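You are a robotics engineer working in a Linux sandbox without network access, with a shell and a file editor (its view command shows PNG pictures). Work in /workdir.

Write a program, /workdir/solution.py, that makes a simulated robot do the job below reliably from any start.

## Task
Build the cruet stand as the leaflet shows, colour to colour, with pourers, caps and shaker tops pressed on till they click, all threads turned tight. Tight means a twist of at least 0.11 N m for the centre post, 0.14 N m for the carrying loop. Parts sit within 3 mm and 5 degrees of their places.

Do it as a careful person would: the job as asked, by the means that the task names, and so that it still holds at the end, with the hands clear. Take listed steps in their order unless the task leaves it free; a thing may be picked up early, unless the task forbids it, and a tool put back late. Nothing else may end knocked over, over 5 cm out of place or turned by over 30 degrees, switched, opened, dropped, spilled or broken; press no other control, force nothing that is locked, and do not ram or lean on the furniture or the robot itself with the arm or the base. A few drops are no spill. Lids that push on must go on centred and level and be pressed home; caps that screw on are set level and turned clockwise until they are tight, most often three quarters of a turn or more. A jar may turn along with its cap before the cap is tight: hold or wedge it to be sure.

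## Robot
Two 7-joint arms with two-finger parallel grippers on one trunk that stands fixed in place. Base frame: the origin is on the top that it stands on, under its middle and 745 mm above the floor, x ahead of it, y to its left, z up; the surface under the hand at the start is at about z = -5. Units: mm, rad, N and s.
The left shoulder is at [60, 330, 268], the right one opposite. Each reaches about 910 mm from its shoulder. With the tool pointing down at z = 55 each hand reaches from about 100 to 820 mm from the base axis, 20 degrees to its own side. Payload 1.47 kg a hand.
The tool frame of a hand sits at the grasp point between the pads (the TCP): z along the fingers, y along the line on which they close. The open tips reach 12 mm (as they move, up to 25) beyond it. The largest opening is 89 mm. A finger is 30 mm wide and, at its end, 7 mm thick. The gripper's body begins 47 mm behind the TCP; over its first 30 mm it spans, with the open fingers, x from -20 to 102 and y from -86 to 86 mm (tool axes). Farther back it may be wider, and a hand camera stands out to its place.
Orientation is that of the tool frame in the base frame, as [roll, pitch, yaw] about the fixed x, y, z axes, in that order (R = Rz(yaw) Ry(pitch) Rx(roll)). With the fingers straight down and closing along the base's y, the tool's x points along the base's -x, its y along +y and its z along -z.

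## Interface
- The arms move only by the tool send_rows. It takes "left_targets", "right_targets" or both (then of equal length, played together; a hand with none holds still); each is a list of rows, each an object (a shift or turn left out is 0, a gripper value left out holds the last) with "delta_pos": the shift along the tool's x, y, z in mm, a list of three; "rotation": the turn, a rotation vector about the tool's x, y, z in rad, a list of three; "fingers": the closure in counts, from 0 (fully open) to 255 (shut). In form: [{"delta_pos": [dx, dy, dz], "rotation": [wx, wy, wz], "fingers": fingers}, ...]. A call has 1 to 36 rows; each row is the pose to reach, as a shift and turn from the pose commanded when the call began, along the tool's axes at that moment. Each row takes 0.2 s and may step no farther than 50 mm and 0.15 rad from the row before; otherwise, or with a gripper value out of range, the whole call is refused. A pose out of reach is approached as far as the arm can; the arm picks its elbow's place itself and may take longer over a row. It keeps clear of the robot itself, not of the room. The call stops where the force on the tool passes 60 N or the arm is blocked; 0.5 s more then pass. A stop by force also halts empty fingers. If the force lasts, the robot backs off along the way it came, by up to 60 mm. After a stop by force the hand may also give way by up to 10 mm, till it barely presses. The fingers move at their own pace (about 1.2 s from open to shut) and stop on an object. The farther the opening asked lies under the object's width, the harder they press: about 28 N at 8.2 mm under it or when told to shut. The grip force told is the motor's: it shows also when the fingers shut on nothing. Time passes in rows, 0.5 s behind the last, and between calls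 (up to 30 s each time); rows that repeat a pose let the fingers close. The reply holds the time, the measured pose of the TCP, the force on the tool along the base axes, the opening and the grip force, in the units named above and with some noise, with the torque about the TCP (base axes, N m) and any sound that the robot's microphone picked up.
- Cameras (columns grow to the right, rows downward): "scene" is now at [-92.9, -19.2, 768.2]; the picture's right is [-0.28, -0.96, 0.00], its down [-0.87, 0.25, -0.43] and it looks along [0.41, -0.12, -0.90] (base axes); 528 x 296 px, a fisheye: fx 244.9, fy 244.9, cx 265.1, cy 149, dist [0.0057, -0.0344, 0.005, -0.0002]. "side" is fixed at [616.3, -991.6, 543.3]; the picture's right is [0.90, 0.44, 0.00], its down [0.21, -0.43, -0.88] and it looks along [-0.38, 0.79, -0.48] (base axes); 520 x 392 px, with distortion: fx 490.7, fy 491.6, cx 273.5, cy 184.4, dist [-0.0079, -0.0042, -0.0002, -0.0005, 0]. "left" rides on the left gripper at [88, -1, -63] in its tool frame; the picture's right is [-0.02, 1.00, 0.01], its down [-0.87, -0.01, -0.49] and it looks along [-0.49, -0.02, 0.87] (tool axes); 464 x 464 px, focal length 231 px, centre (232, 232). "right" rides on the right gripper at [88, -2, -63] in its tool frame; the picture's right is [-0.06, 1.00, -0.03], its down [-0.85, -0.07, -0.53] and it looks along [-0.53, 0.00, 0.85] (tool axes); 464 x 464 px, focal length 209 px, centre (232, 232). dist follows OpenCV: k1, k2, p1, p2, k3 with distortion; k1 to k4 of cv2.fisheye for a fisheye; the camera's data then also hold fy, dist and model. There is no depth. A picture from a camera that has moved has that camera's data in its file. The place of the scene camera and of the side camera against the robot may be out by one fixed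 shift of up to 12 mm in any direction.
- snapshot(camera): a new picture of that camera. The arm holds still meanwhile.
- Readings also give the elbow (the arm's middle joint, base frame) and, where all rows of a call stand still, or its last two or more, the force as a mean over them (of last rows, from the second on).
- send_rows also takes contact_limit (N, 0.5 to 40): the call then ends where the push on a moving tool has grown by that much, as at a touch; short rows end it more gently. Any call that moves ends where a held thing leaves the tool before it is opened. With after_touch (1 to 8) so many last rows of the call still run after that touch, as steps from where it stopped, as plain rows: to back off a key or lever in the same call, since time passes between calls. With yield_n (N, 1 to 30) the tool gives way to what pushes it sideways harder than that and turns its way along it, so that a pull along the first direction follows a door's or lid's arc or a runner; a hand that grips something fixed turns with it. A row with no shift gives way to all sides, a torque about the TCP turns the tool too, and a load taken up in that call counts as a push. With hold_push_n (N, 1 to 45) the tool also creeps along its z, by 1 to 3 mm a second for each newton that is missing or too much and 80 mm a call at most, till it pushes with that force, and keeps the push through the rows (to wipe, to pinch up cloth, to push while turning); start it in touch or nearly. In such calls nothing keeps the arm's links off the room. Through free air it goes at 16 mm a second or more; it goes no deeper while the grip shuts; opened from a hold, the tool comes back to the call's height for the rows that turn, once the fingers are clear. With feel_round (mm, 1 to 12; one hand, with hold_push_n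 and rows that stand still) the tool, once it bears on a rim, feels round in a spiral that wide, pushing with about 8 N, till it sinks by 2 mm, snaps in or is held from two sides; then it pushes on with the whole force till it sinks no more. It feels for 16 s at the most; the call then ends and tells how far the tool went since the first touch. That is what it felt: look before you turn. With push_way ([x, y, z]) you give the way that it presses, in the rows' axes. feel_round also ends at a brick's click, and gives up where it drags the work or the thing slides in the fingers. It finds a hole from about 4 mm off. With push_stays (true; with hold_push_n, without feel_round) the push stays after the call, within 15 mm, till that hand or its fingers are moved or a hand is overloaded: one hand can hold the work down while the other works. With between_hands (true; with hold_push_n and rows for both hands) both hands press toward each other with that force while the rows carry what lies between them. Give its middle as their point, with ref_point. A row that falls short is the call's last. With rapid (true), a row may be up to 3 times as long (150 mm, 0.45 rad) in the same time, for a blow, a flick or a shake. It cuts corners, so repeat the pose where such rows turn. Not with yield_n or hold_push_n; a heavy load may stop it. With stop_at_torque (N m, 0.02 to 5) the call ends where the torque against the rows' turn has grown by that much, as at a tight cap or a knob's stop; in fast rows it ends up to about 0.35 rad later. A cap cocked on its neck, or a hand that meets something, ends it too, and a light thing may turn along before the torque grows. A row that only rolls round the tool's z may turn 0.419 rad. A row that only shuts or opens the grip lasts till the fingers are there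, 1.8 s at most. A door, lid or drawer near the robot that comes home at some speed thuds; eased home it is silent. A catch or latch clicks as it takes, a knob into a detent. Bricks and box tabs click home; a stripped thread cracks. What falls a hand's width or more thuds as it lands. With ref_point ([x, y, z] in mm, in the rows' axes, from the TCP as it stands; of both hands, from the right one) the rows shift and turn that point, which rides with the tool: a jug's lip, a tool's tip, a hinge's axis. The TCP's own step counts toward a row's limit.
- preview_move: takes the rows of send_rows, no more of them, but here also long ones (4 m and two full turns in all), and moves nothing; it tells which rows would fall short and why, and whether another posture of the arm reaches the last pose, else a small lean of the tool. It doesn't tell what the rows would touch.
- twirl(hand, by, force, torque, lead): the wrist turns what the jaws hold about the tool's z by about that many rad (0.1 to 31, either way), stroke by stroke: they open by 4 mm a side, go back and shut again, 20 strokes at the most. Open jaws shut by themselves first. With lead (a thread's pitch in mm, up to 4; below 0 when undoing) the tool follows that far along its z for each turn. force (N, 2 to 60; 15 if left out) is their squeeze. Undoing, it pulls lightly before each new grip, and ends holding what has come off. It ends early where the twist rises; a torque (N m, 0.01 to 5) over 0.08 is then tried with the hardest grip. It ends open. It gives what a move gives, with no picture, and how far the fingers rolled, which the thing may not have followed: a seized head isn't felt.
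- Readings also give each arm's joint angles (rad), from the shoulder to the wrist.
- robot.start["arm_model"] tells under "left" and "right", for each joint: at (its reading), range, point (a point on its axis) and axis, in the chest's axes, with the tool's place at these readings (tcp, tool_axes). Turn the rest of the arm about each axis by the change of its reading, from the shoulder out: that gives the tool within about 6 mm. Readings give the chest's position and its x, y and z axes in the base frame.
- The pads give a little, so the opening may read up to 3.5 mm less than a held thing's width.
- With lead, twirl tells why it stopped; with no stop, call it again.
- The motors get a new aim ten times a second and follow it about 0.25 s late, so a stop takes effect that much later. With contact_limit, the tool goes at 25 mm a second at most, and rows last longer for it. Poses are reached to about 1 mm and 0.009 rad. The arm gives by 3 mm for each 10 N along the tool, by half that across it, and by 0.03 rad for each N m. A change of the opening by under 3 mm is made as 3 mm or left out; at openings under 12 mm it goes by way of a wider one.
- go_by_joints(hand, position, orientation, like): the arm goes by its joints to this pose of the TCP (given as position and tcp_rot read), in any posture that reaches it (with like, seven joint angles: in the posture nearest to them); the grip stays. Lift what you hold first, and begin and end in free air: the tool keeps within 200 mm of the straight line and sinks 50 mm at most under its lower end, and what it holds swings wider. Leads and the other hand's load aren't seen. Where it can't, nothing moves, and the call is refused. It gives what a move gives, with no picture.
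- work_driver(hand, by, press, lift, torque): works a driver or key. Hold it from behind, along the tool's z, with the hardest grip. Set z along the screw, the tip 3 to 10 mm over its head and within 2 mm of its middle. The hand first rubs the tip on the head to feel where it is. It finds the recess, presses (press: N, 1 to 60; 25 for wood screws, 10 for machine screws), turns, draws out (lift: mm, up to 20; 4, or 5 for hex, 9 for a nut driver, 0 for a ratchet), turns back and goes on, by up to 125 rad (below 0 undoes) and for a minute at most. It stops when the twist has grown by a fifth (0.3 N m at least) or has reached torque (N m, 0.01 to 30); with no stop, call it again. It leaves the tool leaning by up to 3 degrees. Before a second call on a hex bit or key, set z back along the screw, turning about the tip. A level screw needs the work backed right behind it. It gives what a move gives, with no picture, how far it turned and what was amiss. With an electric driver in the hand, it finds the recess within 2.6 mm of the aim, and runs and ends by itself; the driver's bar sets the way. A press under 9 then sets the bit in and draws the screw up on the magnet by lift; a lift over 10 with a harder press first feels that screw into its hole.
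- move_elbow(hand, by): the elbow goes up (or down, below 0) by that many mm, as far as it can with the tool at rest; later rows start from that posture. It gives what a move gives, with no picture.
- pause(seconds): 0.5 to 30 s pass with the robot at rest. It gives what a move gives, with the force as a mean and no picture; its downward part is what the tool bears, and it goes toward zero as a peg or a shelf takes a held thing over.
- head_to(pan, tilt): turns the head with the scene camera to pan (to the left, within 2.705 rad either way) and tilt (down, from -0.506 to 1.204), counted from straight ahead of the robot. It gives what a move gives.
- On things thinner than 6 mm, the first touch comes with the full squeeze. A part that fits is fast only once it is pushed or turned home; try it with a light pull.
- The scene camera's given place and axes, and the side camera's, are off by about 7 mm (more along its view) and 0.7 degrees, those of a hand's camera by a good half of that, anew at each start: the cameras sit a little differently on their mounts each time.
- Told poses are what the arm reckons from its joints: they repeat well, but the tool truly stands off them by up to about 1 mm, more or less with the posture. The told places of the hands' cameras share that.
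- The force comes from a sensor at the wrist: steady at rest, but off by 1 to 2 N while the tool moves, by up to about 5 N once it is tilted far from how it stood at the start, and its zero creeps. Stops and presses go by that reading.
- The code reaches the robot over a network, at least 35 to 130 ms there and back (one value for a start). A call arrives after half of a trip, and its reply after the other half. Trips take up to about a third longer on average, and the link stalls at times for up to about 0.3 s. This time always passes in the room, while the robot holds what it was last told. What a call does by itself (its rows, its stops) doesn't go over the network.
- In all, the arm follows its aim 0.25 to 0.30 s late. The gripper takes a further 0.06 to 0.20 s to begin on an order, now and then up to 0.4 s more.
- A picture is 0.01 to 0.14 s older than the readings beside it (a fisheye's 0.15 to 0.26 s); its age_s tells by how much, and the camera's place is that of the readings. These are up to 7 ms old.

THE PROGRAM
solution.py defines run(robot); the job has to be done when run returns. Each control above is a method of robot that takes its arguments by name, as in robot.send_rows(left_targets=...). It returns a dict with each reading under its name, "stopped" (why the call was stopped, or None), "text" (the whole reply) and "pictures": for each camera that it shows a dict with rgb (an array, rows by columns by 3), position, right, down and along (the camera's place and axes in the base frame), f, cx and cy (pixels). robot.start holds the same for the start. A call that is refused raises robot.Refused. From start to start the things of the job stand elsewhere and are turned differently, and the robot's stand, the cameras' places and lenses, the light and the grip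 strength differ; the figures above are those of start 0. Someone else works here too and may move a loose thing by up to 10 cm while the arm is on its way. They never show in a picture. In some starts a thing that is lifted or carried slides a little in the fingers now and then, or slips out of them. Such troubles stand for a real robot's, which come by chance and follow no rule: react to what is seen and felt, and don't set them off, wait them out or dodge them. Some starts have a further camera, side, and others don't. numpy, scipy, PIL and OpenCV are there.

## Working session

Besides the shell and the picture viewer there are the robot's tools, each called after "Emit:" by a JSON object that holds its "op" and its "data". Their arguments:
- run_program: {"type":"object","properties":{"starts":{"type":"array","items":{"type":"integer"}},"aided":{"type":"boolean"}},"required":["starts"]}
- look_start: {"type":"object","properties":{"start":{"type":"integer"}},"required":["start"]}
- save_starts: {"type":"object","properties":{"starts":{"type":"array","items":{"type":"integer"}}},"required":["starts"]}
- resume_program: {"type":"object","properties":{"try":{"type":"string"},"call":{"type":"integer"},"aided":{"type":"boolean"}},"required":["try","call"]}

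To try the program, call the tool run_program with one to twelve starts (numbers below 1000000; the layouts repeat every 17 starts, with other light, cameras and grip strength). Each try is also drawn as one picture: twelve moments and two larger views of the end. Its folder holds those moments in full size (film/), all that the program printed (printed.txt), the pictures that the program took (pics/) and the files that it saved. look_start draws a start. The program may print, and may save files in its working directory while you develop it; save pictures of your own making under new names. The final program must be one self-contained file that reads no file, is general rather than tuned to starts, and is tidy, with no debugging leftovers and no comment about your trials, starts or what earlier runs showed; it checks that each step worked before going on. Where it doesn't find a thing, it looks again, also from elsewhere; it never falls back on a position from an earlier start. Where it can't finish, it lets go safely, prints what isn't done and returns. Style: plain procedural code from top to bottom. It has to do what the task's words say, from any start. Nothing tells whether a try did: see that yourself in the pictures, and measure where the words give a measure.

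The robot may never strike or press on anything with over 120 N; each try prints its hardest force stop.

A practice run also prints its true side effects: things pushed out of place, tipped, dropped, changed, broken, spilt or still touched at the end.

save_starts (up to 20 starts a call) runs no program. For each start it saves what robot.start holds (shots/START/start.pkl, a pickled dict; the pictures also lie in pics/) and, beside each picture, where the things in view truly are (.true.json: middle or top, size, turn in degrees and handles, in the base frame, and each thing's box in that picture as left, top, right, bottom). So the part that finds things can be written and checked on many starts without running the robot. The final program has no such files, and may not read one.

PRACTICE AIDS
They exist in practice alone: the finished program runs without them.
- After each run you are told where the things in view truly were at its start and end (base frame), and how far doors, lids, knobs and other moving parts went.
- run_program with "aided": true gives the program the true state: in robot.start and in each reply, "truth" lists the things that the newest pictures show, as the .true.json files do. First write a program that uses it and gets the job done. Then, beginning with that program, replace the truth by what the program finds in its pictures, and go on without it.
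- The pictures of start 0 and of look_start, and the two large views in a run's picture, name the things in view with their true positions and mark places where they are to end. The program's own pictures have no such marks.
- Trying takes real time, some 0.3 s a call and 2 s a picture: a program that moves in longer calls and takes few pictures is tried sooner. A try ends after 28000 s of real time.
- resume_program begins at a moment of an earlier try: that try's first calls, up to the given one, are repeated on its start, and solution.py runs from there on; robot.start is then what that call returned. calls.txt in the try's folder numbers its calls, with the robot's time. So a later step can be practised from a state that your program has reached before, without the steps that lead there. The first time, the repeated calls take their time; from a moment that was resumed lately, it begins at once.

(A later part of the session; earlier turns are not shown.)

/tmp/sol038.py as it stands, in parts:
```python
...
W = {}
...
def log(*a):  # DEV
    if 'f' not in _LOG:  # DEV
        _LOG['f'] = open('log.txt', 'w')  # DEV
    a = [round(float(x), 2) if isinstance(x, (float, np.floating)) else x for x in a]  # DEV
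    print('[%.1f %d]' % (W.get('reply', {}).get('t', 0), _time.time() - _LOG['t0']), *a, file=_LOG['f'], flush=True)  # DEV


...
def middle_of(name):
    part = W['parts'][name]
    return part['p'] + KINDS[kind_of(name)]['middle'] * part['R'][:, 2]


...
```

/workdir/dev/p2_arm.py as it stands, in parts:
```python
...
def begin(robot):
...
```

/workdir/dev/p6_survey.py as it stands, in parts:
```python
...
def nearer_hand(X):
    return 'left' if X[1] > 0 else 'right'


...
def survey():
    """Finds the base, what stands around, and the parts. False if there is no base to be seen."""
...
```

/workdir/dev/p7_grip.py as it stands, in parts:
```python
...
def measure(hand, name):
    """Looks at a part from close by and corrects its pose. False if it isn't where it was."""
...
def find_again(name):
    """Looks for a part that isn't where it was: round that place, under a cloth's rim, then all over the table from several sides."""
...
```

```bash
cd /workdir && sed -n 1420,1923p solution.py
```

```text
            return goals[k]
        if holds(hand):
            edge_up(hand, 170)
    return None


def tool_for(hand, p, R):
    """The tool's pose that puts the held part in a pose."""
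    axes = R @ W['held'][hand]['R'].T
    return p - axes @ W['held'][hand]['p'], axes


def draw_off(hand, width, way):
    """Opens the fingers, lifts them off whatever they rest on, and draws them back."""
    set_opening(hand, width)
    p, R = W['aim'][hand]
    slide(hand, p + 3 * UP)
    slide(hand, p + 3 * UP - way * R[:, 2], step=20)


def let_go(hand):
    """Leaves the held part where it is. If it is seen to come along with the fingers, it is set back and they open wider."""
    (p, R), (at, axes) = held_pose(hand), tool_pose(hand)
    grip = W['held'].pop(hand)
    kind = kind_of(grip['name'])
    W['parts'][grip['name']] = dict(p=p, R=R)
    middles = grid(middle_of(grip['name']), 3, 3, 1).reshape(-1, 3)
    for wider in (0, 6, 12):
        if wider:
            feel_to(hand, at, axes, 4)
        draw_off(hand, grip['width'] + dict(cap=14, plate=18).get(kind, 8) + wider, way_back(kind))
        views = [snap(hand)]
        stays, clings = (match(kind, middles + shift, R, views).max() for shift in (0, tool_pose(hand)[0] - at))
        if clings < max(stays + 0.1, 0.38 if kind in SMALL else 0.25):
            break


def put_down(hand, goals, rise=30):
    """Sets the held part down at the best of the goals, or else under the hand. One that has slipped out is noted as lost."""
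    goal = bring(hand, goals, rise) if goals and holds(hand) else None
    if holds(hand):
        p, R = tool_for(hand, *goal) if goal else (ground(tool_pose(hand)[0]), tool_pose(hand)[1])
        feel_to(hand, p - UP, R, 4, 3.0)
        let_go(hand)
    else:
        p, R = held_pose(hand)
        W['parts'][W['held'].pop(hand)['name']] = dict(p=ground(p), R=np.eye(3), lost=True)


# ---------------------------------------------------------------- the stand

# For each kind: the height of its seat over the wells' rims; and, over that seat, the height to which it is
# carried, the one at which it meets a rim if it is off centre, and the most at which it rests once it is in.
SEATS = dict(post=(-4.6, 30, 12, 8), plate=(30.2, 124, 108, 9), sleeve=(41.2, 114, 97, 9), loop=(130.3, 26, 8.5, 7.5),
             cruet=(-4.6, 115, 38, 2.5), shaker=(-4.6, 115, 38, 2.5),
             pourer=(87.4, 28, 14, 7), cap=(107.4, 34, 19, 14), top=(66.5, 45, 7, 5.5))


def carrier_of(name):
    """The bottle on which a small part belongs."""
    return colour_of(name) + (' shaker' if kind_of(name) == 'top' else ' cruet')


def seat_of(name):
    kind, (p, R) = kind_of(name), W['base']
    height = p[2] + SEATS[kind][0]
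    if kind in SMALL and carrier_of(name) in W['mounted']:
        bottle = W['parts'][carrier_of(name)]
        p = bottle['p'] + KINDS[kind_of(carrier_of(name))]['height'] * bottle['R'][:, 2]
    elif kind in BOTTLES + SMALL:
        p = p + R @ WELLS[colour_of(name)]
    return np.r_[p[:2], height]


def refit(name, p, R, views, reach, twist=0.0):
    """Finds an upright thing again near a pose, at the same height: (merit, p, R)."""
    kind = kind_of(name)
    axes = [turn(UP, yaw) @ R for yaw in np.arange(-twist, twist + 0.01, 0.04)]
    _, p, R = best_poses(name, grid(p + KINDS[kind]['middle'] * R[:, 2], reach, reach, 1.5).reshape(-1, 3), axes, views, 1)[0]
    p, R, _ = fit(KINDS[kind]['shape'], p, R, views, [3, 3, 0.3, 1e-4, 1e-4, 0.1], 0.1 if name == 'base' else 1.0)
    return merit(name, p, R, views), p, R


def move_stand(before, after):
    """Lets the base and all that it bears follow one of its parts from one pose to another."""
    R = after[1] @ before[1].T
    shift = after[0] - R @ before[0]
    W['base'] = (R @ W['base'][0] + shift, R @ W['base'][1])
    for name in W['mounted']:
        W['parts'][name] = dict(p=R @ W['parts'][name]['p'] + shift, R=R @ W['parts'][name]['R'])


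def plate_turn(R):
    """By how much the rings of a plate with these axes are turned off the wells."""
    return wrap(6 * (bearing(R[:, 0]) - bearing(W['base'][1][:, 0]))) / 6


def find_stand(views):
    """Corrects the stand's pose, and the plate's turn on it."""
    views = without(views, [b for name in W['mounted'] if name != 'plate' for b in part_blocks(name)])
    laden = any(kind_of(name) in BOTTLES for name in W['mounted'])
    if views and not laden:
        score, p, R = refit('base', *W['base'], views, 9, 0.4)
        if score < 0.4:
            _, rough_p, rough_R = find_base(views)
            score, p, R = max((score, p, R), refit('base', np.r_[rough_p[:2], p[2]], rough_R, views, 9, 0.2), key=lambda f: f[0])
        if score > 0.25:
            move_stand(W['base'], (np.r_[p[:2], W['base'][0][2]], R))
    if 'plate' in W['mounted']:
        plate = W['parts']['plate']
        score, p, R = refit('plate', plate['p'], plate['R'], views, 6, 0.12 if laden else 0.52)
        if score < 0.3:
            score, p, R = max((score, p, R), refit('plate', plate['p'], plate['R'], views, 24, 0.4), key=lambda f: f[0])
        if score > 0.25 and not laden:
            W['parts']['plate'] = dict(p=p, R=R)
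        elif score > 0.25:
            # Bottles turn the plate toward the wells. Little of it shows between them, so beyond that only a plain shift counts.
            before = plate_turn(plate['R'])
            plate['R'] = turn(UP, np.clip(plate_turn(R), *sorted((0, before))) - before) @ plate['R']
            if max(np.hypot(*(p - plate['p'] + (R - plate['R']) @ at)[:2]) for at in WELLS.values()) > 2.5:
                move_stand((plate['p'], plate['R']), (np.r_[p[:2], plate['p'][2]], R))


def stack_of(name):
    """The mounted parts of a part's colour, from the bottle up."""
    return [other for other in W['mounted'] if colour_of(other) == colour_of(name) and kind_of(other) in BOTTLES + SMALL]


def leaning(bottle, height, lean):
    """The point at a height over the wells' rims on the axis of a bottle that leans in its ring."""
    pivot = np.r_[seat_of(bottle)[:2], W['base'][0][2] + 22]
    return pivot + (height - 22) * lean[:, 2] + 14 * np.hypot(*lean[:2, 2]) * UP


def lean_of(bottle, views):
    """The turn by which a bottle, with what it bears, leans in its ring; None unless the views plainly show one."""
    names = stack_of(bottle)
    leans = [np.eye(3)] + [turn(heading(way), tilt) for tilt in (0.12, 0.18, 0.24, 0.3, 0.36) for way in np.arange(0, 6.28, 0.065 / tilt)]
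    shifts, scores = grid([0, 0, 0], 3, 3, 1.5).reshape(-1, 3), []
    for lean in leans:
        middles = [leaning(bottle, SEATS[kind_of(name)][0] + KINDS[kind_of(name)]['middle'], lean) for name in names]
        scores.append(np.mean([match(kind_of(name), middle + shifts, lean, views) for name, middle in zip(names, middles)], 0).max())
    return leans[np.argmax(scores)] if max(scores) > max(scores[0] + 0.05, 0.24) else None


def set_upright(hand, bottle, lean):
    """Takes a leaning bottle by its topmost part and turns it back."""
    upright = {name: W['parts'][name] for name in stack_of(bottle)}
    W['parts'].update({name: dict(p=leaning(bottle, SEATS[kind_of(name)][0], lean), R=lean) for name in upright})
    head = stack_of(bottle)[-1]
    goal = leaning(bottle, SEATS[kind_of(head)][0] + 1.5, np.eye(3))
    plan = plan_grip(head, hand, upright_goals(goal), 10)
    if np.isfinite(plan['cost']) and grasp(head, plan):
        hand = plan['hand']
        feel_to(hand, *tool_for(hand, goal, lean.T @ held_pose(hand)[1]), 6, 3.0)
        let_go(hand)
    W['parts'].update(upright)


def look_at_stand(hand, name):
    """Two views of a part's seat. They correct the stand's pose, and a bottle that leans there is set upright."""
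    kind, stack = kind_of(name), stack_of(name)
    for tries_left in (2, 1, 0):
        target = np.r_[seat_of(name)[:2], W['base'][0][2] + min(SEATS[kind][0] + KINDS[kind]['middle'], 90)]
        in_line = [other for other in W['mounted'] if np.linalg.norm((seat_of(other) - target)[:2]) < 10]
        views = look_round(hand, target, 170 if kind in SMALL else 200, 2, in_line)
        find_stand(views)
        lean = lean_of(stack[0], views) if stack and tries_left else None
        if lean is None:
            return views
        set_upright(hand, stack[0], lean)


def inspect(hand, name, least=0.25):
    """Tells whether a mounted part sits in its place. One that doesn't, at a second look either, no longer counts as mounted."""
    kind = kind_of(name)
    for eye in (hand, other_hand(hand)):
        views = look_at_stand(eye, name)
        _, p, R = refit(name, seat_of(name), turn(UP, bearing(W['parts'][name]['R'][:, 0])), views, 4.5, 1.6 * (name == 'loop'))
        p, R, _ = fit(KINDS[kind]['shape'], p, R, views, [3, 3, 3, 0.004, 0.004, 0.2])
        score, off = outline_merit(kind, p, R, views), p - seat_of(name)
        if score > least and np.hypot(*off[:2]) < 6.5 and abs(off[2]) < (7 if name in TWISTS else 3.6):
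            W['parts'].update({other: dict(p=np.r_[p[:2], W['parts'][other]['p'][2]], R=np.eye(3)) for other in stack_of(name)})
            W['parts'][name] = dict(p=p, R=R)
            return True
    W['mounted'].remove(name)
    W['done'] = [other for other in W['done'] if other != name]
    return False


# ---------------------------------------------------------------- setting, pressing and turning

# Where a part is tried in turn, in steps from its seat along the pads and across them.
POKES = [(0, 0), (-1, 0), (1, 0), (0, 1), (0, -1), (-2, 0), (2, 0), (-1, -1), (1, 1), (-1, 1), (1, -1),
         (0, 2), (0, -2), (-3, 0), (3, 0)]


def ring_offset(name):
    """How far the plate's ring stands off the well of a bottle."""
    plate, seat = W['parts']['plate'], seat_of(name)
    return min(((plate['p'] + plate['R'] @ at - seat) * [1, 1, 0] for at in WELLS.values()), key=np.linalg.norm)


def set_in(hand, p, R):
    """Lowers the held part onto its seat; where it meets a rim, it tries again a little to the side."""
    name = W['held'][hand]['name']
    _, rise, entry, rest = SEATS[kind_of(name)]
    at, axes = tool_for(hand, p, R)
    across = unit(axes[:, 1] * [1, 1, 0])
    lead_in, pokes = (ring_offset(name), POKES[:5] + POKES[:1]) if kind_of(name) in BOTTLES else (np.zeros(3), POKES)
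    if name == 'loop':
        # It sinks onto its stud by so little that the stud's top is felt first, beside the hole.
        beside = at - 7 * unit(axes[:, 2] * [1, 1, 0] + 0.01 * np.cross(across, UP))
        slide(hand, beside + (entry + 8) * UP, axes, step=12)
        rest, pokes = min(feel_to(hand, beside - 6 * UP, axes, 4, 3.0) - 6.55, entry + 5), POKES[:5] + POKES
        slide(hand, beside + (max(rest, entry) + 6) * UP, axes, step=12)
    heights = []
    for x, y in pokes:
        aim = at + 2.2 * (x * np.cross(across, UP) + y * across)
        slide(hand, np.r_[(aim + lead_in)[:2], W['aim'][hand][0][2]], axes)
        if np.linalg.norm(lead_in) > 1 and feel_to(hand, aim + lead_in + 22 * UP, axes, 4, 4.0) < 2:
            feel_to(hand, aim + 12 * UP, axes, 4, 3.0)
        height = feel_to(hand, aim - 6 * UP, axes, 4, 3.0) - 6
        if not holds(hand) or -5 < height < rest:
            return holds(hand)
        if not -5 < height < entry + 10:
            break
        heights.append(height)
        if len(heights) == 5 and name == 'loop':
            rest = max(rest, np.median(heights) - 1.2)
        # A bottle that rests equally high wherever it is tried has slid in the fingers.
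        if len(heights) == 5 and kind_of(name) in BOTTLES and np.median(heights) - min(heights) < 0.8:
            rest = 9
        slide(hand, np.r_[W['aim'][hand][0][:2], at[2] + max(height, entry) + 5], axes, step=12)
    slide(hand, np.r_[W['aim'][hand][0][:2], at[2] + max(height + 5, rise)], axes, step=12)
    return False


def reach_for(hands, name, at, R, cost, width):
    """Brings an empty hand to 35 mm before the best of some tool poses at a part. Gives the hand and that pose."""
    p = np.stack([at - 35 * R[:, :, 2], at], 1)
    cost = cost + gap_cost(*path_gaps(p, R, width, obstacles([name])))
    cost[path_gaps(p, R, width, part_blocks(name))[1] < 3] = np.inf
    for hand in hands:
        q, total = reach_cost(hand, p, R, cost, 48, joints(hand))
        for k in np.argsort(total)[:min(3, np.isfinite(total).sum())]:
            set_opening(hand, width)
            if park(other_hand(hand)) and travel(hand, q[k]):
                return hand, at[k], R[k]
    return None, None, None


def align_plate():
    """While the plate's rings stand off the wells, the finger tips go into a ring, over to its well, and spread there."""
    hand = nearer_hand(W['base'][0])
    for _ in range(3):
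        plate = W['parts']['plate']
        angle, rings = plate_turn(plate['R']), np.array([plate['R'] @ at for at in WELLS.values()] * 2)
        if abs(angle) < 0.035:
            return
        R = np.array([tool_axes(bearing(ring), tilt) for ring, tilt in zip(rings, np.repeat([-0.25, -0.4], 6))])
        tips = np.r_[plate['p'][:2], seat_of('plate')[2] - 5] + rings
        hand, at, R = reach_for((hand, other_hand(hand)), 'plate', tips - tip_reach(0) * R[:, :, 2], R, np.repeat([0, 2], 6), 0)
        if not hand:
            return
        if feel_to(hand, at, R, 4) < 2:
            # Under the loop the plate is stiff, and the arm gives a little.
            feel_to(hand, at + (60 * angle + 2 * np.sign(angle) * ('loop' in W['mounted'])) * R[:, 1], R, 8, 2.0)
            set_opening(hand, 24)
        draw_off(hand, 0, 35)
        look_at_stand(hand, 'plate')


# For each small part: the height at which the finger tips press it, and their opening as they come down.
PRESSES = dict(pourer=(20, 13), cap=(23, 0), top=(13, 0))


def push_home(hand, most, lowest):
    """Pushes down, harder and harder and giving way to the side, till a click is heard or the tool gets too low; then eases off."""
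    idle = force(hand)
    for _ in range(24):
        push = force(hand) - idle
        if W['clicked'] or push[2] > most or tool_pose(hand)[0][2] < lowest:
            break
        if slide(hand, W['aim'][hand][0] + np.clip(0.25 * push, -1.5, 1.5) * [1, 1, 0] - 2 * UP, step=4)['stopped']:
            break
    slide(hand, tool_pose(hand)[0], step=6)


def press_on(hand, name):
    """Presses a part home. Where the grip can't give enough force, the finger tips press on its middle."""
    if hand in W['held']:
        push_home(hand, 46, (tool_pose(hand)[0] + seat_of(name) - held_pose(hand)[0])[2] - 2.5)
        let_go(hand)
    if W['clicked']:
        return True
    height, width = PRESSES[kind_of(name)]
    tilts = np.repeat([0, -0.12, -0.25], 24)
    R = np.array([tool_axes(k * np.pi / 12, tilt) for k, tilt in enumerate(tilts)])
    at = seat_of(name) + height * UP - tip_reach(width) * R[:, :, 2] - 10 * (tilts < 0)[:, None] * R[:, :, 0]
    hand, at, R = reach_for((hand, other_hand(hand)), name, at, R, -12 * tilts, width)
    if not hand:
        return False
    if 0.5 < feel_to(hand, at - 5 * UP, R, 4, 3.0) < 20:
        set_opening(hand, 0)
        push_home(hand, 50, at[2] - 5)
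    set_opening(hand, 1.7 * width)
    slide(hand, W['aim'][hand][0] + 55 * UP, R, step=15)
    return W['clicked']


# For each thread: the twist that counts as tight (N m).
TWISTS = dict(post=0.11, loop=0.14)


def twist(hand, angle, step, push, **options):
    """Turns the tool clockwise about the upright, pushing down so that the base doesn't turn along. True if the torque stopped it."""
    down, count = -W['aim'][hand][1][2], max(int(np.ceil(angle / step)), 1)
    rows = [dict(rotation=(down * angle * (k + 1) / count).tolist()) for k in range(count)]
    reply = W['robot'].send_rows(**{hand + '_targets': rows}, hold_push_n=push, push_way=down.tolist(), **options)
    return 'torque' in (take_reply(hand, reply, None)['stopped'] or '')


def run_down(hand, name, width):
    """Spins a thread down from above, with a new grip after each half turn, till it binds."""
    q, (p, R) = joints(hand), tool_pose(hand)
    clockwise = np.sign(forward(hand, q)[3][0, 6] @ -UP)
    for _ in range(dict(post=11, loop=18)[name]):
        set_opening(hand, width)
        roll = (clockwise * q[6] + bearing(R[:, 0]) - bearing(tool_pose(hand)[1][:, 0]) + 2.8) % np.pi - 2.8
        axes = tool_axes(bearing(R[:, 0]) + clockwise * q[6] - roll)
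        if not swing_to(hand, inverse(hand, p, axes, np.r_[q[:6], clockwise * roll], 5)[0][0]):
            break
        set_opening(hand, 0)
        if opening(hand) < 2:
            break
        gripped_at = tool_pose(hand)[0]
        if twist(hand, min(2.6 - roll, np.pi), 0.16, 6, stop_at_torque=0.06):
            return True
        # A hand that is off the thread's axis is drawn toward that axis as it turns.
        p = p + np.clip((tool_pose(hand)[0] - gripped_at) / 2, -1.5, 1.5) * [1, 1, 0]
    return False


def tighten(hand, name, ahead):
    """Grips a part whose axis lies ahead of the TCP, and turns it on in small steps till it is well tight or the pads slip."""
    def felt():
        return W['reply'][hand + '_wrist_torque'][2] - ahead / 1000 * np.cross(tool_pose(hand)[1][:, 2], force(hand))[2]

    twists = [felt()]
    set_opening(hand, 0)
    for k in range(14 if opening(hand) > 2 else 0):
        twist(hand, 0.05, 0.025, 12 + k, ref_point=[0, 0, ahead])
        twists.append(felt())
        if np.mean(twists[-2:]) - twists[0] > TWISTS[name] + 0.08:
            return True
    return sum(felt_twist - twists[0] > TWISTS[name] + 0.04 for felt_twist in twists) > 3


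def screw_on(hand, name):
    """Screws the post or the loop down and tight. The post is too thin above to take the last twist, so that is given low down."""
    width, height = dict(post=(30, 108), loop=(53, 47))[name]
    part = W['parts'][name]
    if name == 'post' and hand in W['held'] and tool_pose(hand)[1][2, 2] < -0.999:
        del W['held'][hand]
    else:
        if hand in W['held']:
            let_go(hand)
            W['parts'][name] = part
        yaws = bearing(part['R'][:, 1]) + np.arange(0, 6.28, KINDS[name].get('period', np.pi / 4))
        R = np.array([tool_axes(yaw) for yaw in yaws])
        hand, at, R = reach_for((hand, other_hand(hand)), name, np.tile(part['p'] + height * UP, (len(R), 1)), R, 0 * yaws, width)
        if not hand:
            return False
        if feel_to(hand, at, R, 5) > 4:
            draw_off(hand, width, 70)
            return False
    tight = run_down(hand, name, width)
    set_opening(hand, width)
    tight = tight and (name == 'post' or tighten(hand, name, 0))
    draw_off(hand, width, 70)
    if tight and name == 'post':
        R = np.array([tool_axes(k * np.pi / 12, tilt) for tilt in (-0.62, -0.7) for k in range(24)])
        hand, at, R = reach_for((hand, other_hand(hand)), name, seat_of(name) + 22 * UP - 16 * R[:, :, 2], R, np.zeros(48), 32)
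        if not hand:
            return False
        tight = feel_to(hand, at, R, 5) < 4 and tighten(hand, name, 16)
        draw_off(hand, 32, 40)
    return tight


# ---------------------------------------------------------------- the job

def move_aside(hand, name, most):
    """Moves a part to a free spot. False if there is no grip for that which costs less than most."""
    for rest, count in ((0, 1), (1, 1), (0, 8), (1, 8))[:2 if np.isfinite(most) else 4]:
        for spare in spare_goals(name, rest, count, most):
            plan = plan_grip(name, hand, spare, 30, True)
            if plan['cost'] < most:
                if take(name, plan):
                    put_down(plan['hand'], spare)
                return True
    return False


def pick(name):
    """Measures a part and takes it; gives the hand. If it lies awkwardly, it is only moved, or else a part that hems it in."""
    known = name in W['parts'] and 'lost' not in W['parts'][name]
    hand = known and plan_to_seat(name, nearer_hand(middle_of(name)))['hand']
    if not (hand and measure(hand, name)):
        if not find_again(name):
            return None
        hand = nearer_hand(middle_of(name))
    plan = plan_to_seat(name, hand)
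    if plan['cost'] > 10 + min(len(W['tried']), 4) and move_aside(hand, name, plan['cost'] - 4):
        return None
    if np.isfinite(plan['cost']):
        return plan['hand'] if take(name, plan) else None
    loose = sorted((np.linalg.norm(middle_of(other) - middle_of(name)), other) for other in W['parts'] if other not in W['mounted'])
    for distance, other in loose[1:4]:
        if distance < 160 and measure(hand, other) and move_aside(hand, other, np.inf):
            break
    return None


def place(hand, name):
    """Sets the held part on its seat and keeps hold of it. If it sits badly in the hand or doesn't go there, it is laid down."""
    if not check_grip(hand):
        put_down(hand, [])
        return False
    goal = bring(hand, seat_goals(name), SEATS[kind_of(name)][1])
    if goal and check_grip(hand) and set_in(hand, *goal):
        p, R = held_pose(hand)
        W['parts'][name] = dict(p=np.r_[seat_of(name)[:2], p[2]], R=R)
        W['mounted'].append(name)
        W['tried'].clear()
        return True
    if goal:
        slide(hand, W['aim'][hand][0] + 35 * UP, step=15)
    put_down(hand, sum(spare_goals(name, count=3), []) if holds(hand) else [], 60)
    if goal and stack_of(name):
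        inspect(hand, stack_of(name)[-1])
    elif goal:
        look_at_stand(hand, name)
    return False


def mount(name):
    """One try at a part: sets it in its place unless it is there, fastens it, and looks at the outcome."""
    kind, hand = kind_of(name), nearer_hand(W['base'][0])
    W['clicked'] = False
    if name not in W['mounted']:
        if 'plate' in W['mounted'] and W['mounted'][-1] in ('sleeve', 'loop'):
            align_plate()
        hand = pick(name)
        if not (hand and place(hand, name)):
            return
    fast = True
    if name in TWISTS:
        fast = screw_on(hand, name)
    elif kind in SMALL:
        fast = press_on(hand, name)
    elif hand in W['held']:
        let_go(hand)
    # A bare neck or spout looks a little like the part that goes on it, so without a click that has to show plainly.
    if inspect(hand, name, 0.37 if kind in SMALL and not fast else 0.25) and fast:
        W['done'].append(name)


def needed_for(name):
    """The parts that have to be done before a part can go on."""
    if kind_of(name) == 'cap':
        return [colour_of(name) + ' pourer']
    return [carrier_of(name)] if kind_of(name) in SMALL else PARTS[:min(PARTS.index(name), 4)]


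def build():
    """Mounts all that is missing, step by step. A part that fails is tried again after the others of its step."""
    for kinds in (('post',), ('plate',), ('sleeve',), ('loop',), BOTTLES, ('pourer',), ('cap',), ('top',)):
        for name in 2 * [name for name in PARTS if kind_of(name) in kinds]:
            for _ in range(6):
                if name not in W['done'] and all(other in W['done'] for other in needed_for(name)):
                    mount(name)
                if name not in W['parts']:
                    break


def run(robot):
    begin(robot)
    try:
        if survey():
            build()
            for stack in (stack_of(colour) for colour in COLOURS):
                if stack:
                    inspect(nearer_hand(seat_of(stack[-1])), stack[-1])
            build()
    except robot.Refused as refusal:
        print('The robot refused a move:', refusal)
    for hand in list(W['held']):
        put_down(hand, [])
    for hand in HANDS:
        park(hand)
    undone = [name for name in PARTS if name not in W['done']]
    print('Not done: ' + ', '.join(undone) if undone else 'The cruet stand is built.')
```

```bash
cd /workdir/dev && ls && cat build.sh final.sh res.sh devlog.py off.py ed.py; ls ../runs/052_start208/pics | head -8; ls ../runs/052_start208/pics | wc -l; cat ../runs/052_start208/pics/$(ls ../runs/052_start208/pics | grep json | sed -n 10p); df -h /workdir | tail -1
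```

```text
bases.pkl
build.sh
c1.py
c2.py
c3.py
c4.py
c5.py
c6.py
c7.py
c8.py
c9.py
cr.py
d1.py
d10.py
d11.py
d12.py
d13.py
d14.py
d15.py
d16.py
d17.py
d18.py
d19.py
d2.py
d20.py
d21.py
d3.py
d30.py
d31.py
d32.py
d4.py
d5.py
d6.py
d7.py
d8.py
d9.py
devlog.py
devres.py
ds.py
e1.py
e10.py
e11.py
e12.py
e13.py
e14.py
e15.py
e16.py
e17.py
e18.py
e2.py
e3.py
e4.py
e5.py
e6.py
e7.py
e8.py
e9.py
ed.py
explib.py
fin.py
final.sh
g1.py
g2.py
g3.py
g4.py
g5.py
h1.py
h10.py
h2.py
h3.py
h4.py
h5.py
h6.py
h7.py
h8.py
h9.py
kin.py
l1.py
lg
lq
ls1
ls2
mont.py
names.py
ob.py
off.py
ov.py
p1_head.py
p2_arm.py
p3_eye.py
p4_shape.py
p5_parts.py
p6_survey.py
p7_grip.py
p8_job.py
p9_run.py
r1.py
r2.py
res.sh
s1.py
s2.py
s3.py
s4.py
s5.py
t1.py
t2.py
t3.py
t4.py
t5.py
t6.py
truth.py
v1.py
vis.py
w1.py
w2.py
w3.py
x.py
#!/bin/bash
# build.sh [last part]: concatenates the parts into ../solution.py
cd /workdir/dev
cat p1_head.py devlog.py p[2-8]_*.py > ../solution.py
printf '\n\n' >> ../solution.py
cat ${1:-p9_run.py} >> ../solution.py
python names.py ../solution.py
#!/bin/bash
# final.sh: the program without its DEV lines -> ../solution.py
cd /workdir/dev
(cat p1_head.py p[2-8]_*.py; printf '\n\n'; cat p9_run.py) | grep -v '# DEV$' | python -c "
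import sys,re
sys.stdout.write(re.sub(r'\n{4,}','\n\n\n',sys.stdin.read()))" > ../solution.py
python names.py ../solution.py; python -m py_compile ../solution.py; wc -l ../solution.py; grep -n "log(\|DEV\|note" ../solution.py
#!/bin/bash
# res.sh RUN SNAP 'python statements': dev build that resumes there; prints the call number
(sed '/^def run(/,$d' p9_run.py; cat devres.py; printf '\n\ndef run(robot):\n    resume(robot, "%s", %s)\n' $1 $2; echo "$3" | sed 's/^/    /') > /tmp/last.py; ./build.sh /tmp/last.py
grep snapshot ../runs/$1/calls.txt | sed -n "$2p"


import time as _time, sys as _sys, pickle as _pickle, copy as _copy  # DEV
np.set_printoptions(suppress=True, linewidth=250, precision=2)  # DEV
_LOG = {'n': 0, 't0': _time.time()}  # DEV


def log(*a):  # DEV
    if 'f' not in _LOG:  # DEV
        _LOG['f'] = open('log.txt', 'w')  # DEV
    a = [round(float(x), 2) if isinstance(x, (float, np.floating)) else x for x in a]  # DEV
    print('[%.1f %d]' % (W.get('reply', {}).get('t', 0), _time.time() - _LOG['t0']), *a, file=_LOG['f'], flush=True)  # DEV


def log_reply(hand, r, aim):  # DEV
    skip = ('t:', 'left_', 'right_', 'chest', 'head ', 'stops so far', 'left joints allow', 'right joints allow')  # DEV
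    p, R = tool_pose(hand)  # DEV
    log('   .', hand, p, 'e', None if aim is None else p - aim[0], 'F', force(hand), 'T', np.array(r[hand + '_wrist_torque']), 'w', opening(hand), r[hand + '_grip_force'], *[l for l in r['text'].split('\n') if not l.startswith(skip)])  # DEV


def keep(view, picture, truth=None):  # DEV
    _LOG['n'] += 1  # DEV
    view['n'] = _LOG['n']  # DEV
    state = {k: W[k] for k in W if k not in ('robot', 'reply', 'arm', 'views')}  # DEV
    state['reply'] = {k: v for k, v in W['reply'].items() if k not in ('pictures', 'text', 'arm_model')}  # DEV
    with open('views.pkl', 'ab') as f:  # DEV
        _pickle.dump(dict(hand=view['hand'], picture={k: v for k, v in picture.items() if k != 'rgb'}, state=state, truth=truth), f)  # DEV
    log('   snap', _LOG['n'], view['hand'])  # DEV
# offline harness: loads the program's parts and replays saved pictures
import pickle, glob, os, sys, time
os.chdir('/workdir/dev')
for _f in ['p1_head.py', 'p2_arm.py'] + sorted(glob.glob('p[3-9]*.py')):
    exec(compile(open(_f).read(), _f, 'exec'))
from truth import truth
RIMS = KINDS['base']['shape']
np.set_printoptions(suppress=True, linewidth=220, precision=2)
def log(*a): print(*[round(float(x), 2) if isinstance(x, (float, np.floating)) else x for x in a])
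def log_reply(*a): pass
def keep(*a, **k): pass
class Fake:
    def snapshot(self, camera): return {'pictures': {camera: self.pic}}
def boot(s):
    r = Fake(); r.start = pickle.load(open(f'/workdir/shots/{s}/start.pkl', 'rb')); begin(r)
def old_view(f):
    p = pickle.load(open(f, 'rb')); W['robot'].pic = p; rep = dict(W['reply']); W['reply'] = rep
    for h in HANDS:
        if 'q' in p:
            tcp, axes = forward(h, p['q'][h])[:2]
            rep[h + '_joint angles'] = p['q'][h]; rep[h + '_position'] = tcp[0]; rep[h + '_tcp_rot'] = Rot.from_matrix(axes[0]).as_euler('xyz')
    h = p['cam']
    rep[h + '_position'] = p['tcp']; rep[h + '_tcp_rot'] = Rot.from_matrix(p['R']).as_euler('xyz'); rep[h + '_width'] = p.get('width', 88.8)
    return snap(h)
def tile(ims, out, cols):
    ims = list(ims); H = max(i.shape[0] for i in ims); Wd = max(i.shape[1] for i in ims)
    ims = [np.pad(i, ((0, H - i.shape[0]), (0, Wd - i.shape[1]), (0, 0))) for i in ims]
    while len(ims) % cols: ims.append(np.zeros_like(ims[0]))
    cv2.imwrite(out, np.vstack([np.hstack(ims[i:i + cols]) for i in range(0, len(ims), cols)]))
def u8(im, g=1.0): return np.ascontiguousarray(np.clip(im[..., ::-1] * g, 0, 255).astype(np.uint8))
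def overlay(shape, p, R, views, size=240, gain=1.4, margin=1.25):
    ims = []
    for v in views:
        X, T, outer = outline(shape, (camera(v)[0] - p) @ R); px = project(v, X @ R.T + p); c = (px.max(0) + px.min(0)) / 2
        s = size / max(30, np.ptp(px, axis=0).max() * margin)
        M = np.array([[s, 0, size / 2 - c[0] * s], [0, s, size / 2 - c[1] * s]])
        im = cv2.warpAffine(u8(v['rgb'], gain), M, (size, size), flags=cv2.INTER_CUBIC)
        for q, ou in zip(px * s + M[:, 2], outer): cv2.circle(im, tuple(np.round(q * 4).astype(int)), 3, (0, 255, 0) if ou else (255, 0, 255), -1, cv2.LINE_AA, 2)
        ims.append(np.ascontiguousarray(im[::-1, ::-1]))
    return ims
def cal0():
    W['mount']['right']=np.array([-0.84,2.08,1.18,.9,.16,.23])/[1,1,1,200,200,200];W['mount']['left']=np.array([-2.38,2.57,2.52,2.05,-1.01,-1.03])/[1,1,1,200,200,200]
    W['board']=(np.array([285.7,-157.2,19.9]),turn(UP,np.radians(3.5)))
TN={'post':'centre post','plate':'ring plate','sleeve':'wooden sleeve','loop':'carrying loop','black cruet':'soy cruet','blue cruet':'vinegar cruet','red cruet':'chilli cruet','yellow cruet':'sesame cruet','green shaker':'pepper shaker','orange shaker':'spice shaker'}
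def terr(T,name,p,R):
    t=T.get(TN.get(name,name.replace(' cap',' spout cap')))
    return np.nan if t is None else np.linalg.norm((p+KINDS[kind_of(name)]['height']/2*R[:,2]-t['centre'])[:2])
class Run:
    def __init__(self, d):
        self.d = d = d if '/' in d else sorted(glob.glob(f'/workdir/runs/{d}' if '_' in d else f'/workdir/runs/*_start{d}'))[-1]
        self.s = int(d.split('start')[-1].split('_')[0]); self.meta = [None]
        with open(d + '/views.pkl', 'rb') as f:
            while True:
                try: self.meta.append(pickle.load(f))
                except EOFError: break
        pics = sorted(glob.glob(d + '/pics/*_left.png') + glob.glob(d + '/pics/*_right.png'), key=lambda f: int(os.path.basename(f).split('_')[0]))
        self.pics = [None] + pics[-(len(self.meta) - 1):]
        boot(self.s if os.path.exists(f'/workdir/shots/{self.s}/start.pkl') else 0)
    def state(self, n):
        import copy
        W.update(copy.deepcopy(self.meta[n]['state'])); W['leaflet'] = W.pop('fixtures', W['leaflet'])
    def view(self, n):
        m = self.meta[n]; keepr = W['reply']; W['reply'] = m['state']['reply']
        W['robot'].pic = dict(m['picture'], rgb=cv2.imread(self.pics[n])[:, :, ::-1]); v = snap(m['hand']); W['reply'] = keepr; v['n'] = n
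        return v
    def views(self, ns): return [self.view(n) for n in ns]
def sub(f, pairs):
    s=open(f).read()
    for a,b in pairs:
        if isinstance(a,tuple):
            i=s.index(a[0]); j=s.index(a[1],i) if a[1] else len(s); s=s[:i]+b+s[j:]
        else:
            assert s.count(a)==1,(f,a,s.count(a)); s=s.replace(a,b)
    open(f,'w').write(s)
000_left.json
000_left.png
000_right.json
000_right.png
000_scene.json
000_scene.png
000_side.json
000_side.png
996
{"position": [314.9, -156.0, 290.0], "right": [-0.9007, 0.4335, 0.0292], "down": [0.4337, 0.8925, 0.1241], "along": [0.0277, 0.1244, -0.9919], "f": 210.6, "cx": 232.0, "cy": 232.0, "age_s": 0.077}/dev/vda        252G  8.7G   73G  11% /
```

View /workdir/runs/052_start203/film.png

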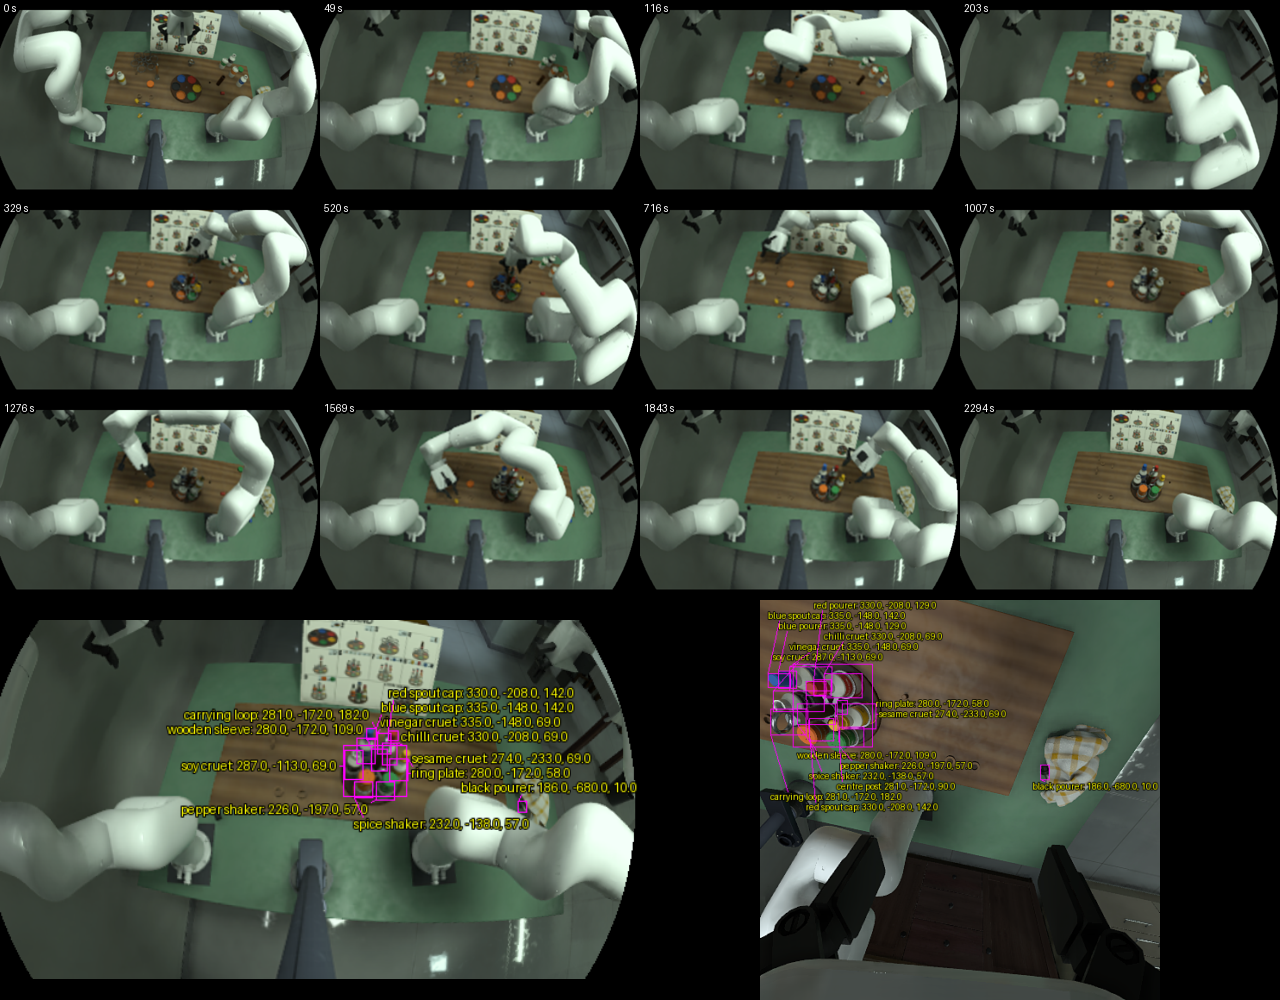

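```bash
cd /workdir/dev && cat p9_run.py | sed -n '/^def run/,$p'; cat > /tmp/last.py <<'EOF'
EOF
(sed '/^def run(/,$d' p9_run.py; cat <<'EOF'
def run(robot):
    begin(robot)
    survey()
    for name in ('orange shaker', 'yellow cruet', 'black pourer'):
        log('=== probe', name, name in W['parts'] and middle_of(name))
        ok = name in W['parts'] and measure(nearer_hand(middle_of(name)), name)
        log('measured', ok)
        if not ok:
            log('again', find_again(name))
        log('=== result', name, name in W['parts'] and middle_of(name))
EOF
) > /tmp/last.py; ./build.sh /tmp/last.py; grep -n "DEV" p6_survey.py p7_grip.py | cut -c1-220
```

```text
def run(robot):
    begin(robot)
    try:
        if survey():
            build()
            log('== review')  # DEV
            for stack in (stack_of(colour) for colour in COLOURS):
                if stack:
                    inspect(nearer_hand(seat_of(stack[-1])), stack[-1])
            build()
    except robot.Refused as refusal:
        print('The robot refused a move:', refusal)
    for hand in list(W['held']):
        put_down(hand, [])
    for hand in HANDS:
        park(hand)
    undone = [name for name in PARTS if name not in W['done']]
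    print('Not done: ' + ', '.join(undone) if undone else 'The cruet stand is built.')
unused: ['_copy', 'build']
p6_survey.py:109:    log('calibrated', p, np.degrees(bearing(R[:, 0])), share, *[W['mount'][h] * [1, 1, 1, 200, 200, 200] for h in HANDS])  # DEV
p6_survey.py:122:    log('base', score, p)  # DEV
p6_survey.py:152:            log('pale', X.min(0), X.max(0))  # DEV
p6_survey.py:153:    log('leaflet', y)  # DEV
p6_survey.py:175:                log('found', name, score, p, R[:, 2], [round(float(f[0]), 2) for f in found[1:]])  # DEV
p7_grip.py:150:                        best['note'] = (hand, int(lean[k]), round(float(skew), 1), round(float(cost[k]), 1), round(float(total[k]), 1), round(float(whole), 1))  # DEV
p7_grip.py:151:    log('grip', name, best.get('note'), best.get('q'))  # DEV
p7_grip.py:227:                log('   end', sign, facing, 100 * uneven.min())  # DEV
p7_grip.py:255:    log('measured', name, 0.0, score, 0.0, p, R[:, 2], p + KINDS[kind]['middle'] * R[:, 2] - middle, [v['n'] for v in views])  # DEV
p7_grip.py:274:            log('again', name, slant, score, p)  # DEV
p7_grip.py:296:    log('grip', name, plan['note'])  # DEV
p7_grip.py:297:    log('still there', name, score)  # DEV
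p7_grip.py:310:    log('NOTE grip failed', opening(hand), np.linalg.norm(tool_pose(hand)[0] - at))  # DEV
p7_grip.py:340:    log('in hand', grip['name'], slid, best)  # DEV
p7_grip.py:388:        log('NOTE clings' if clings > stays else 'left', kind, stays, clings)  # DEV
```

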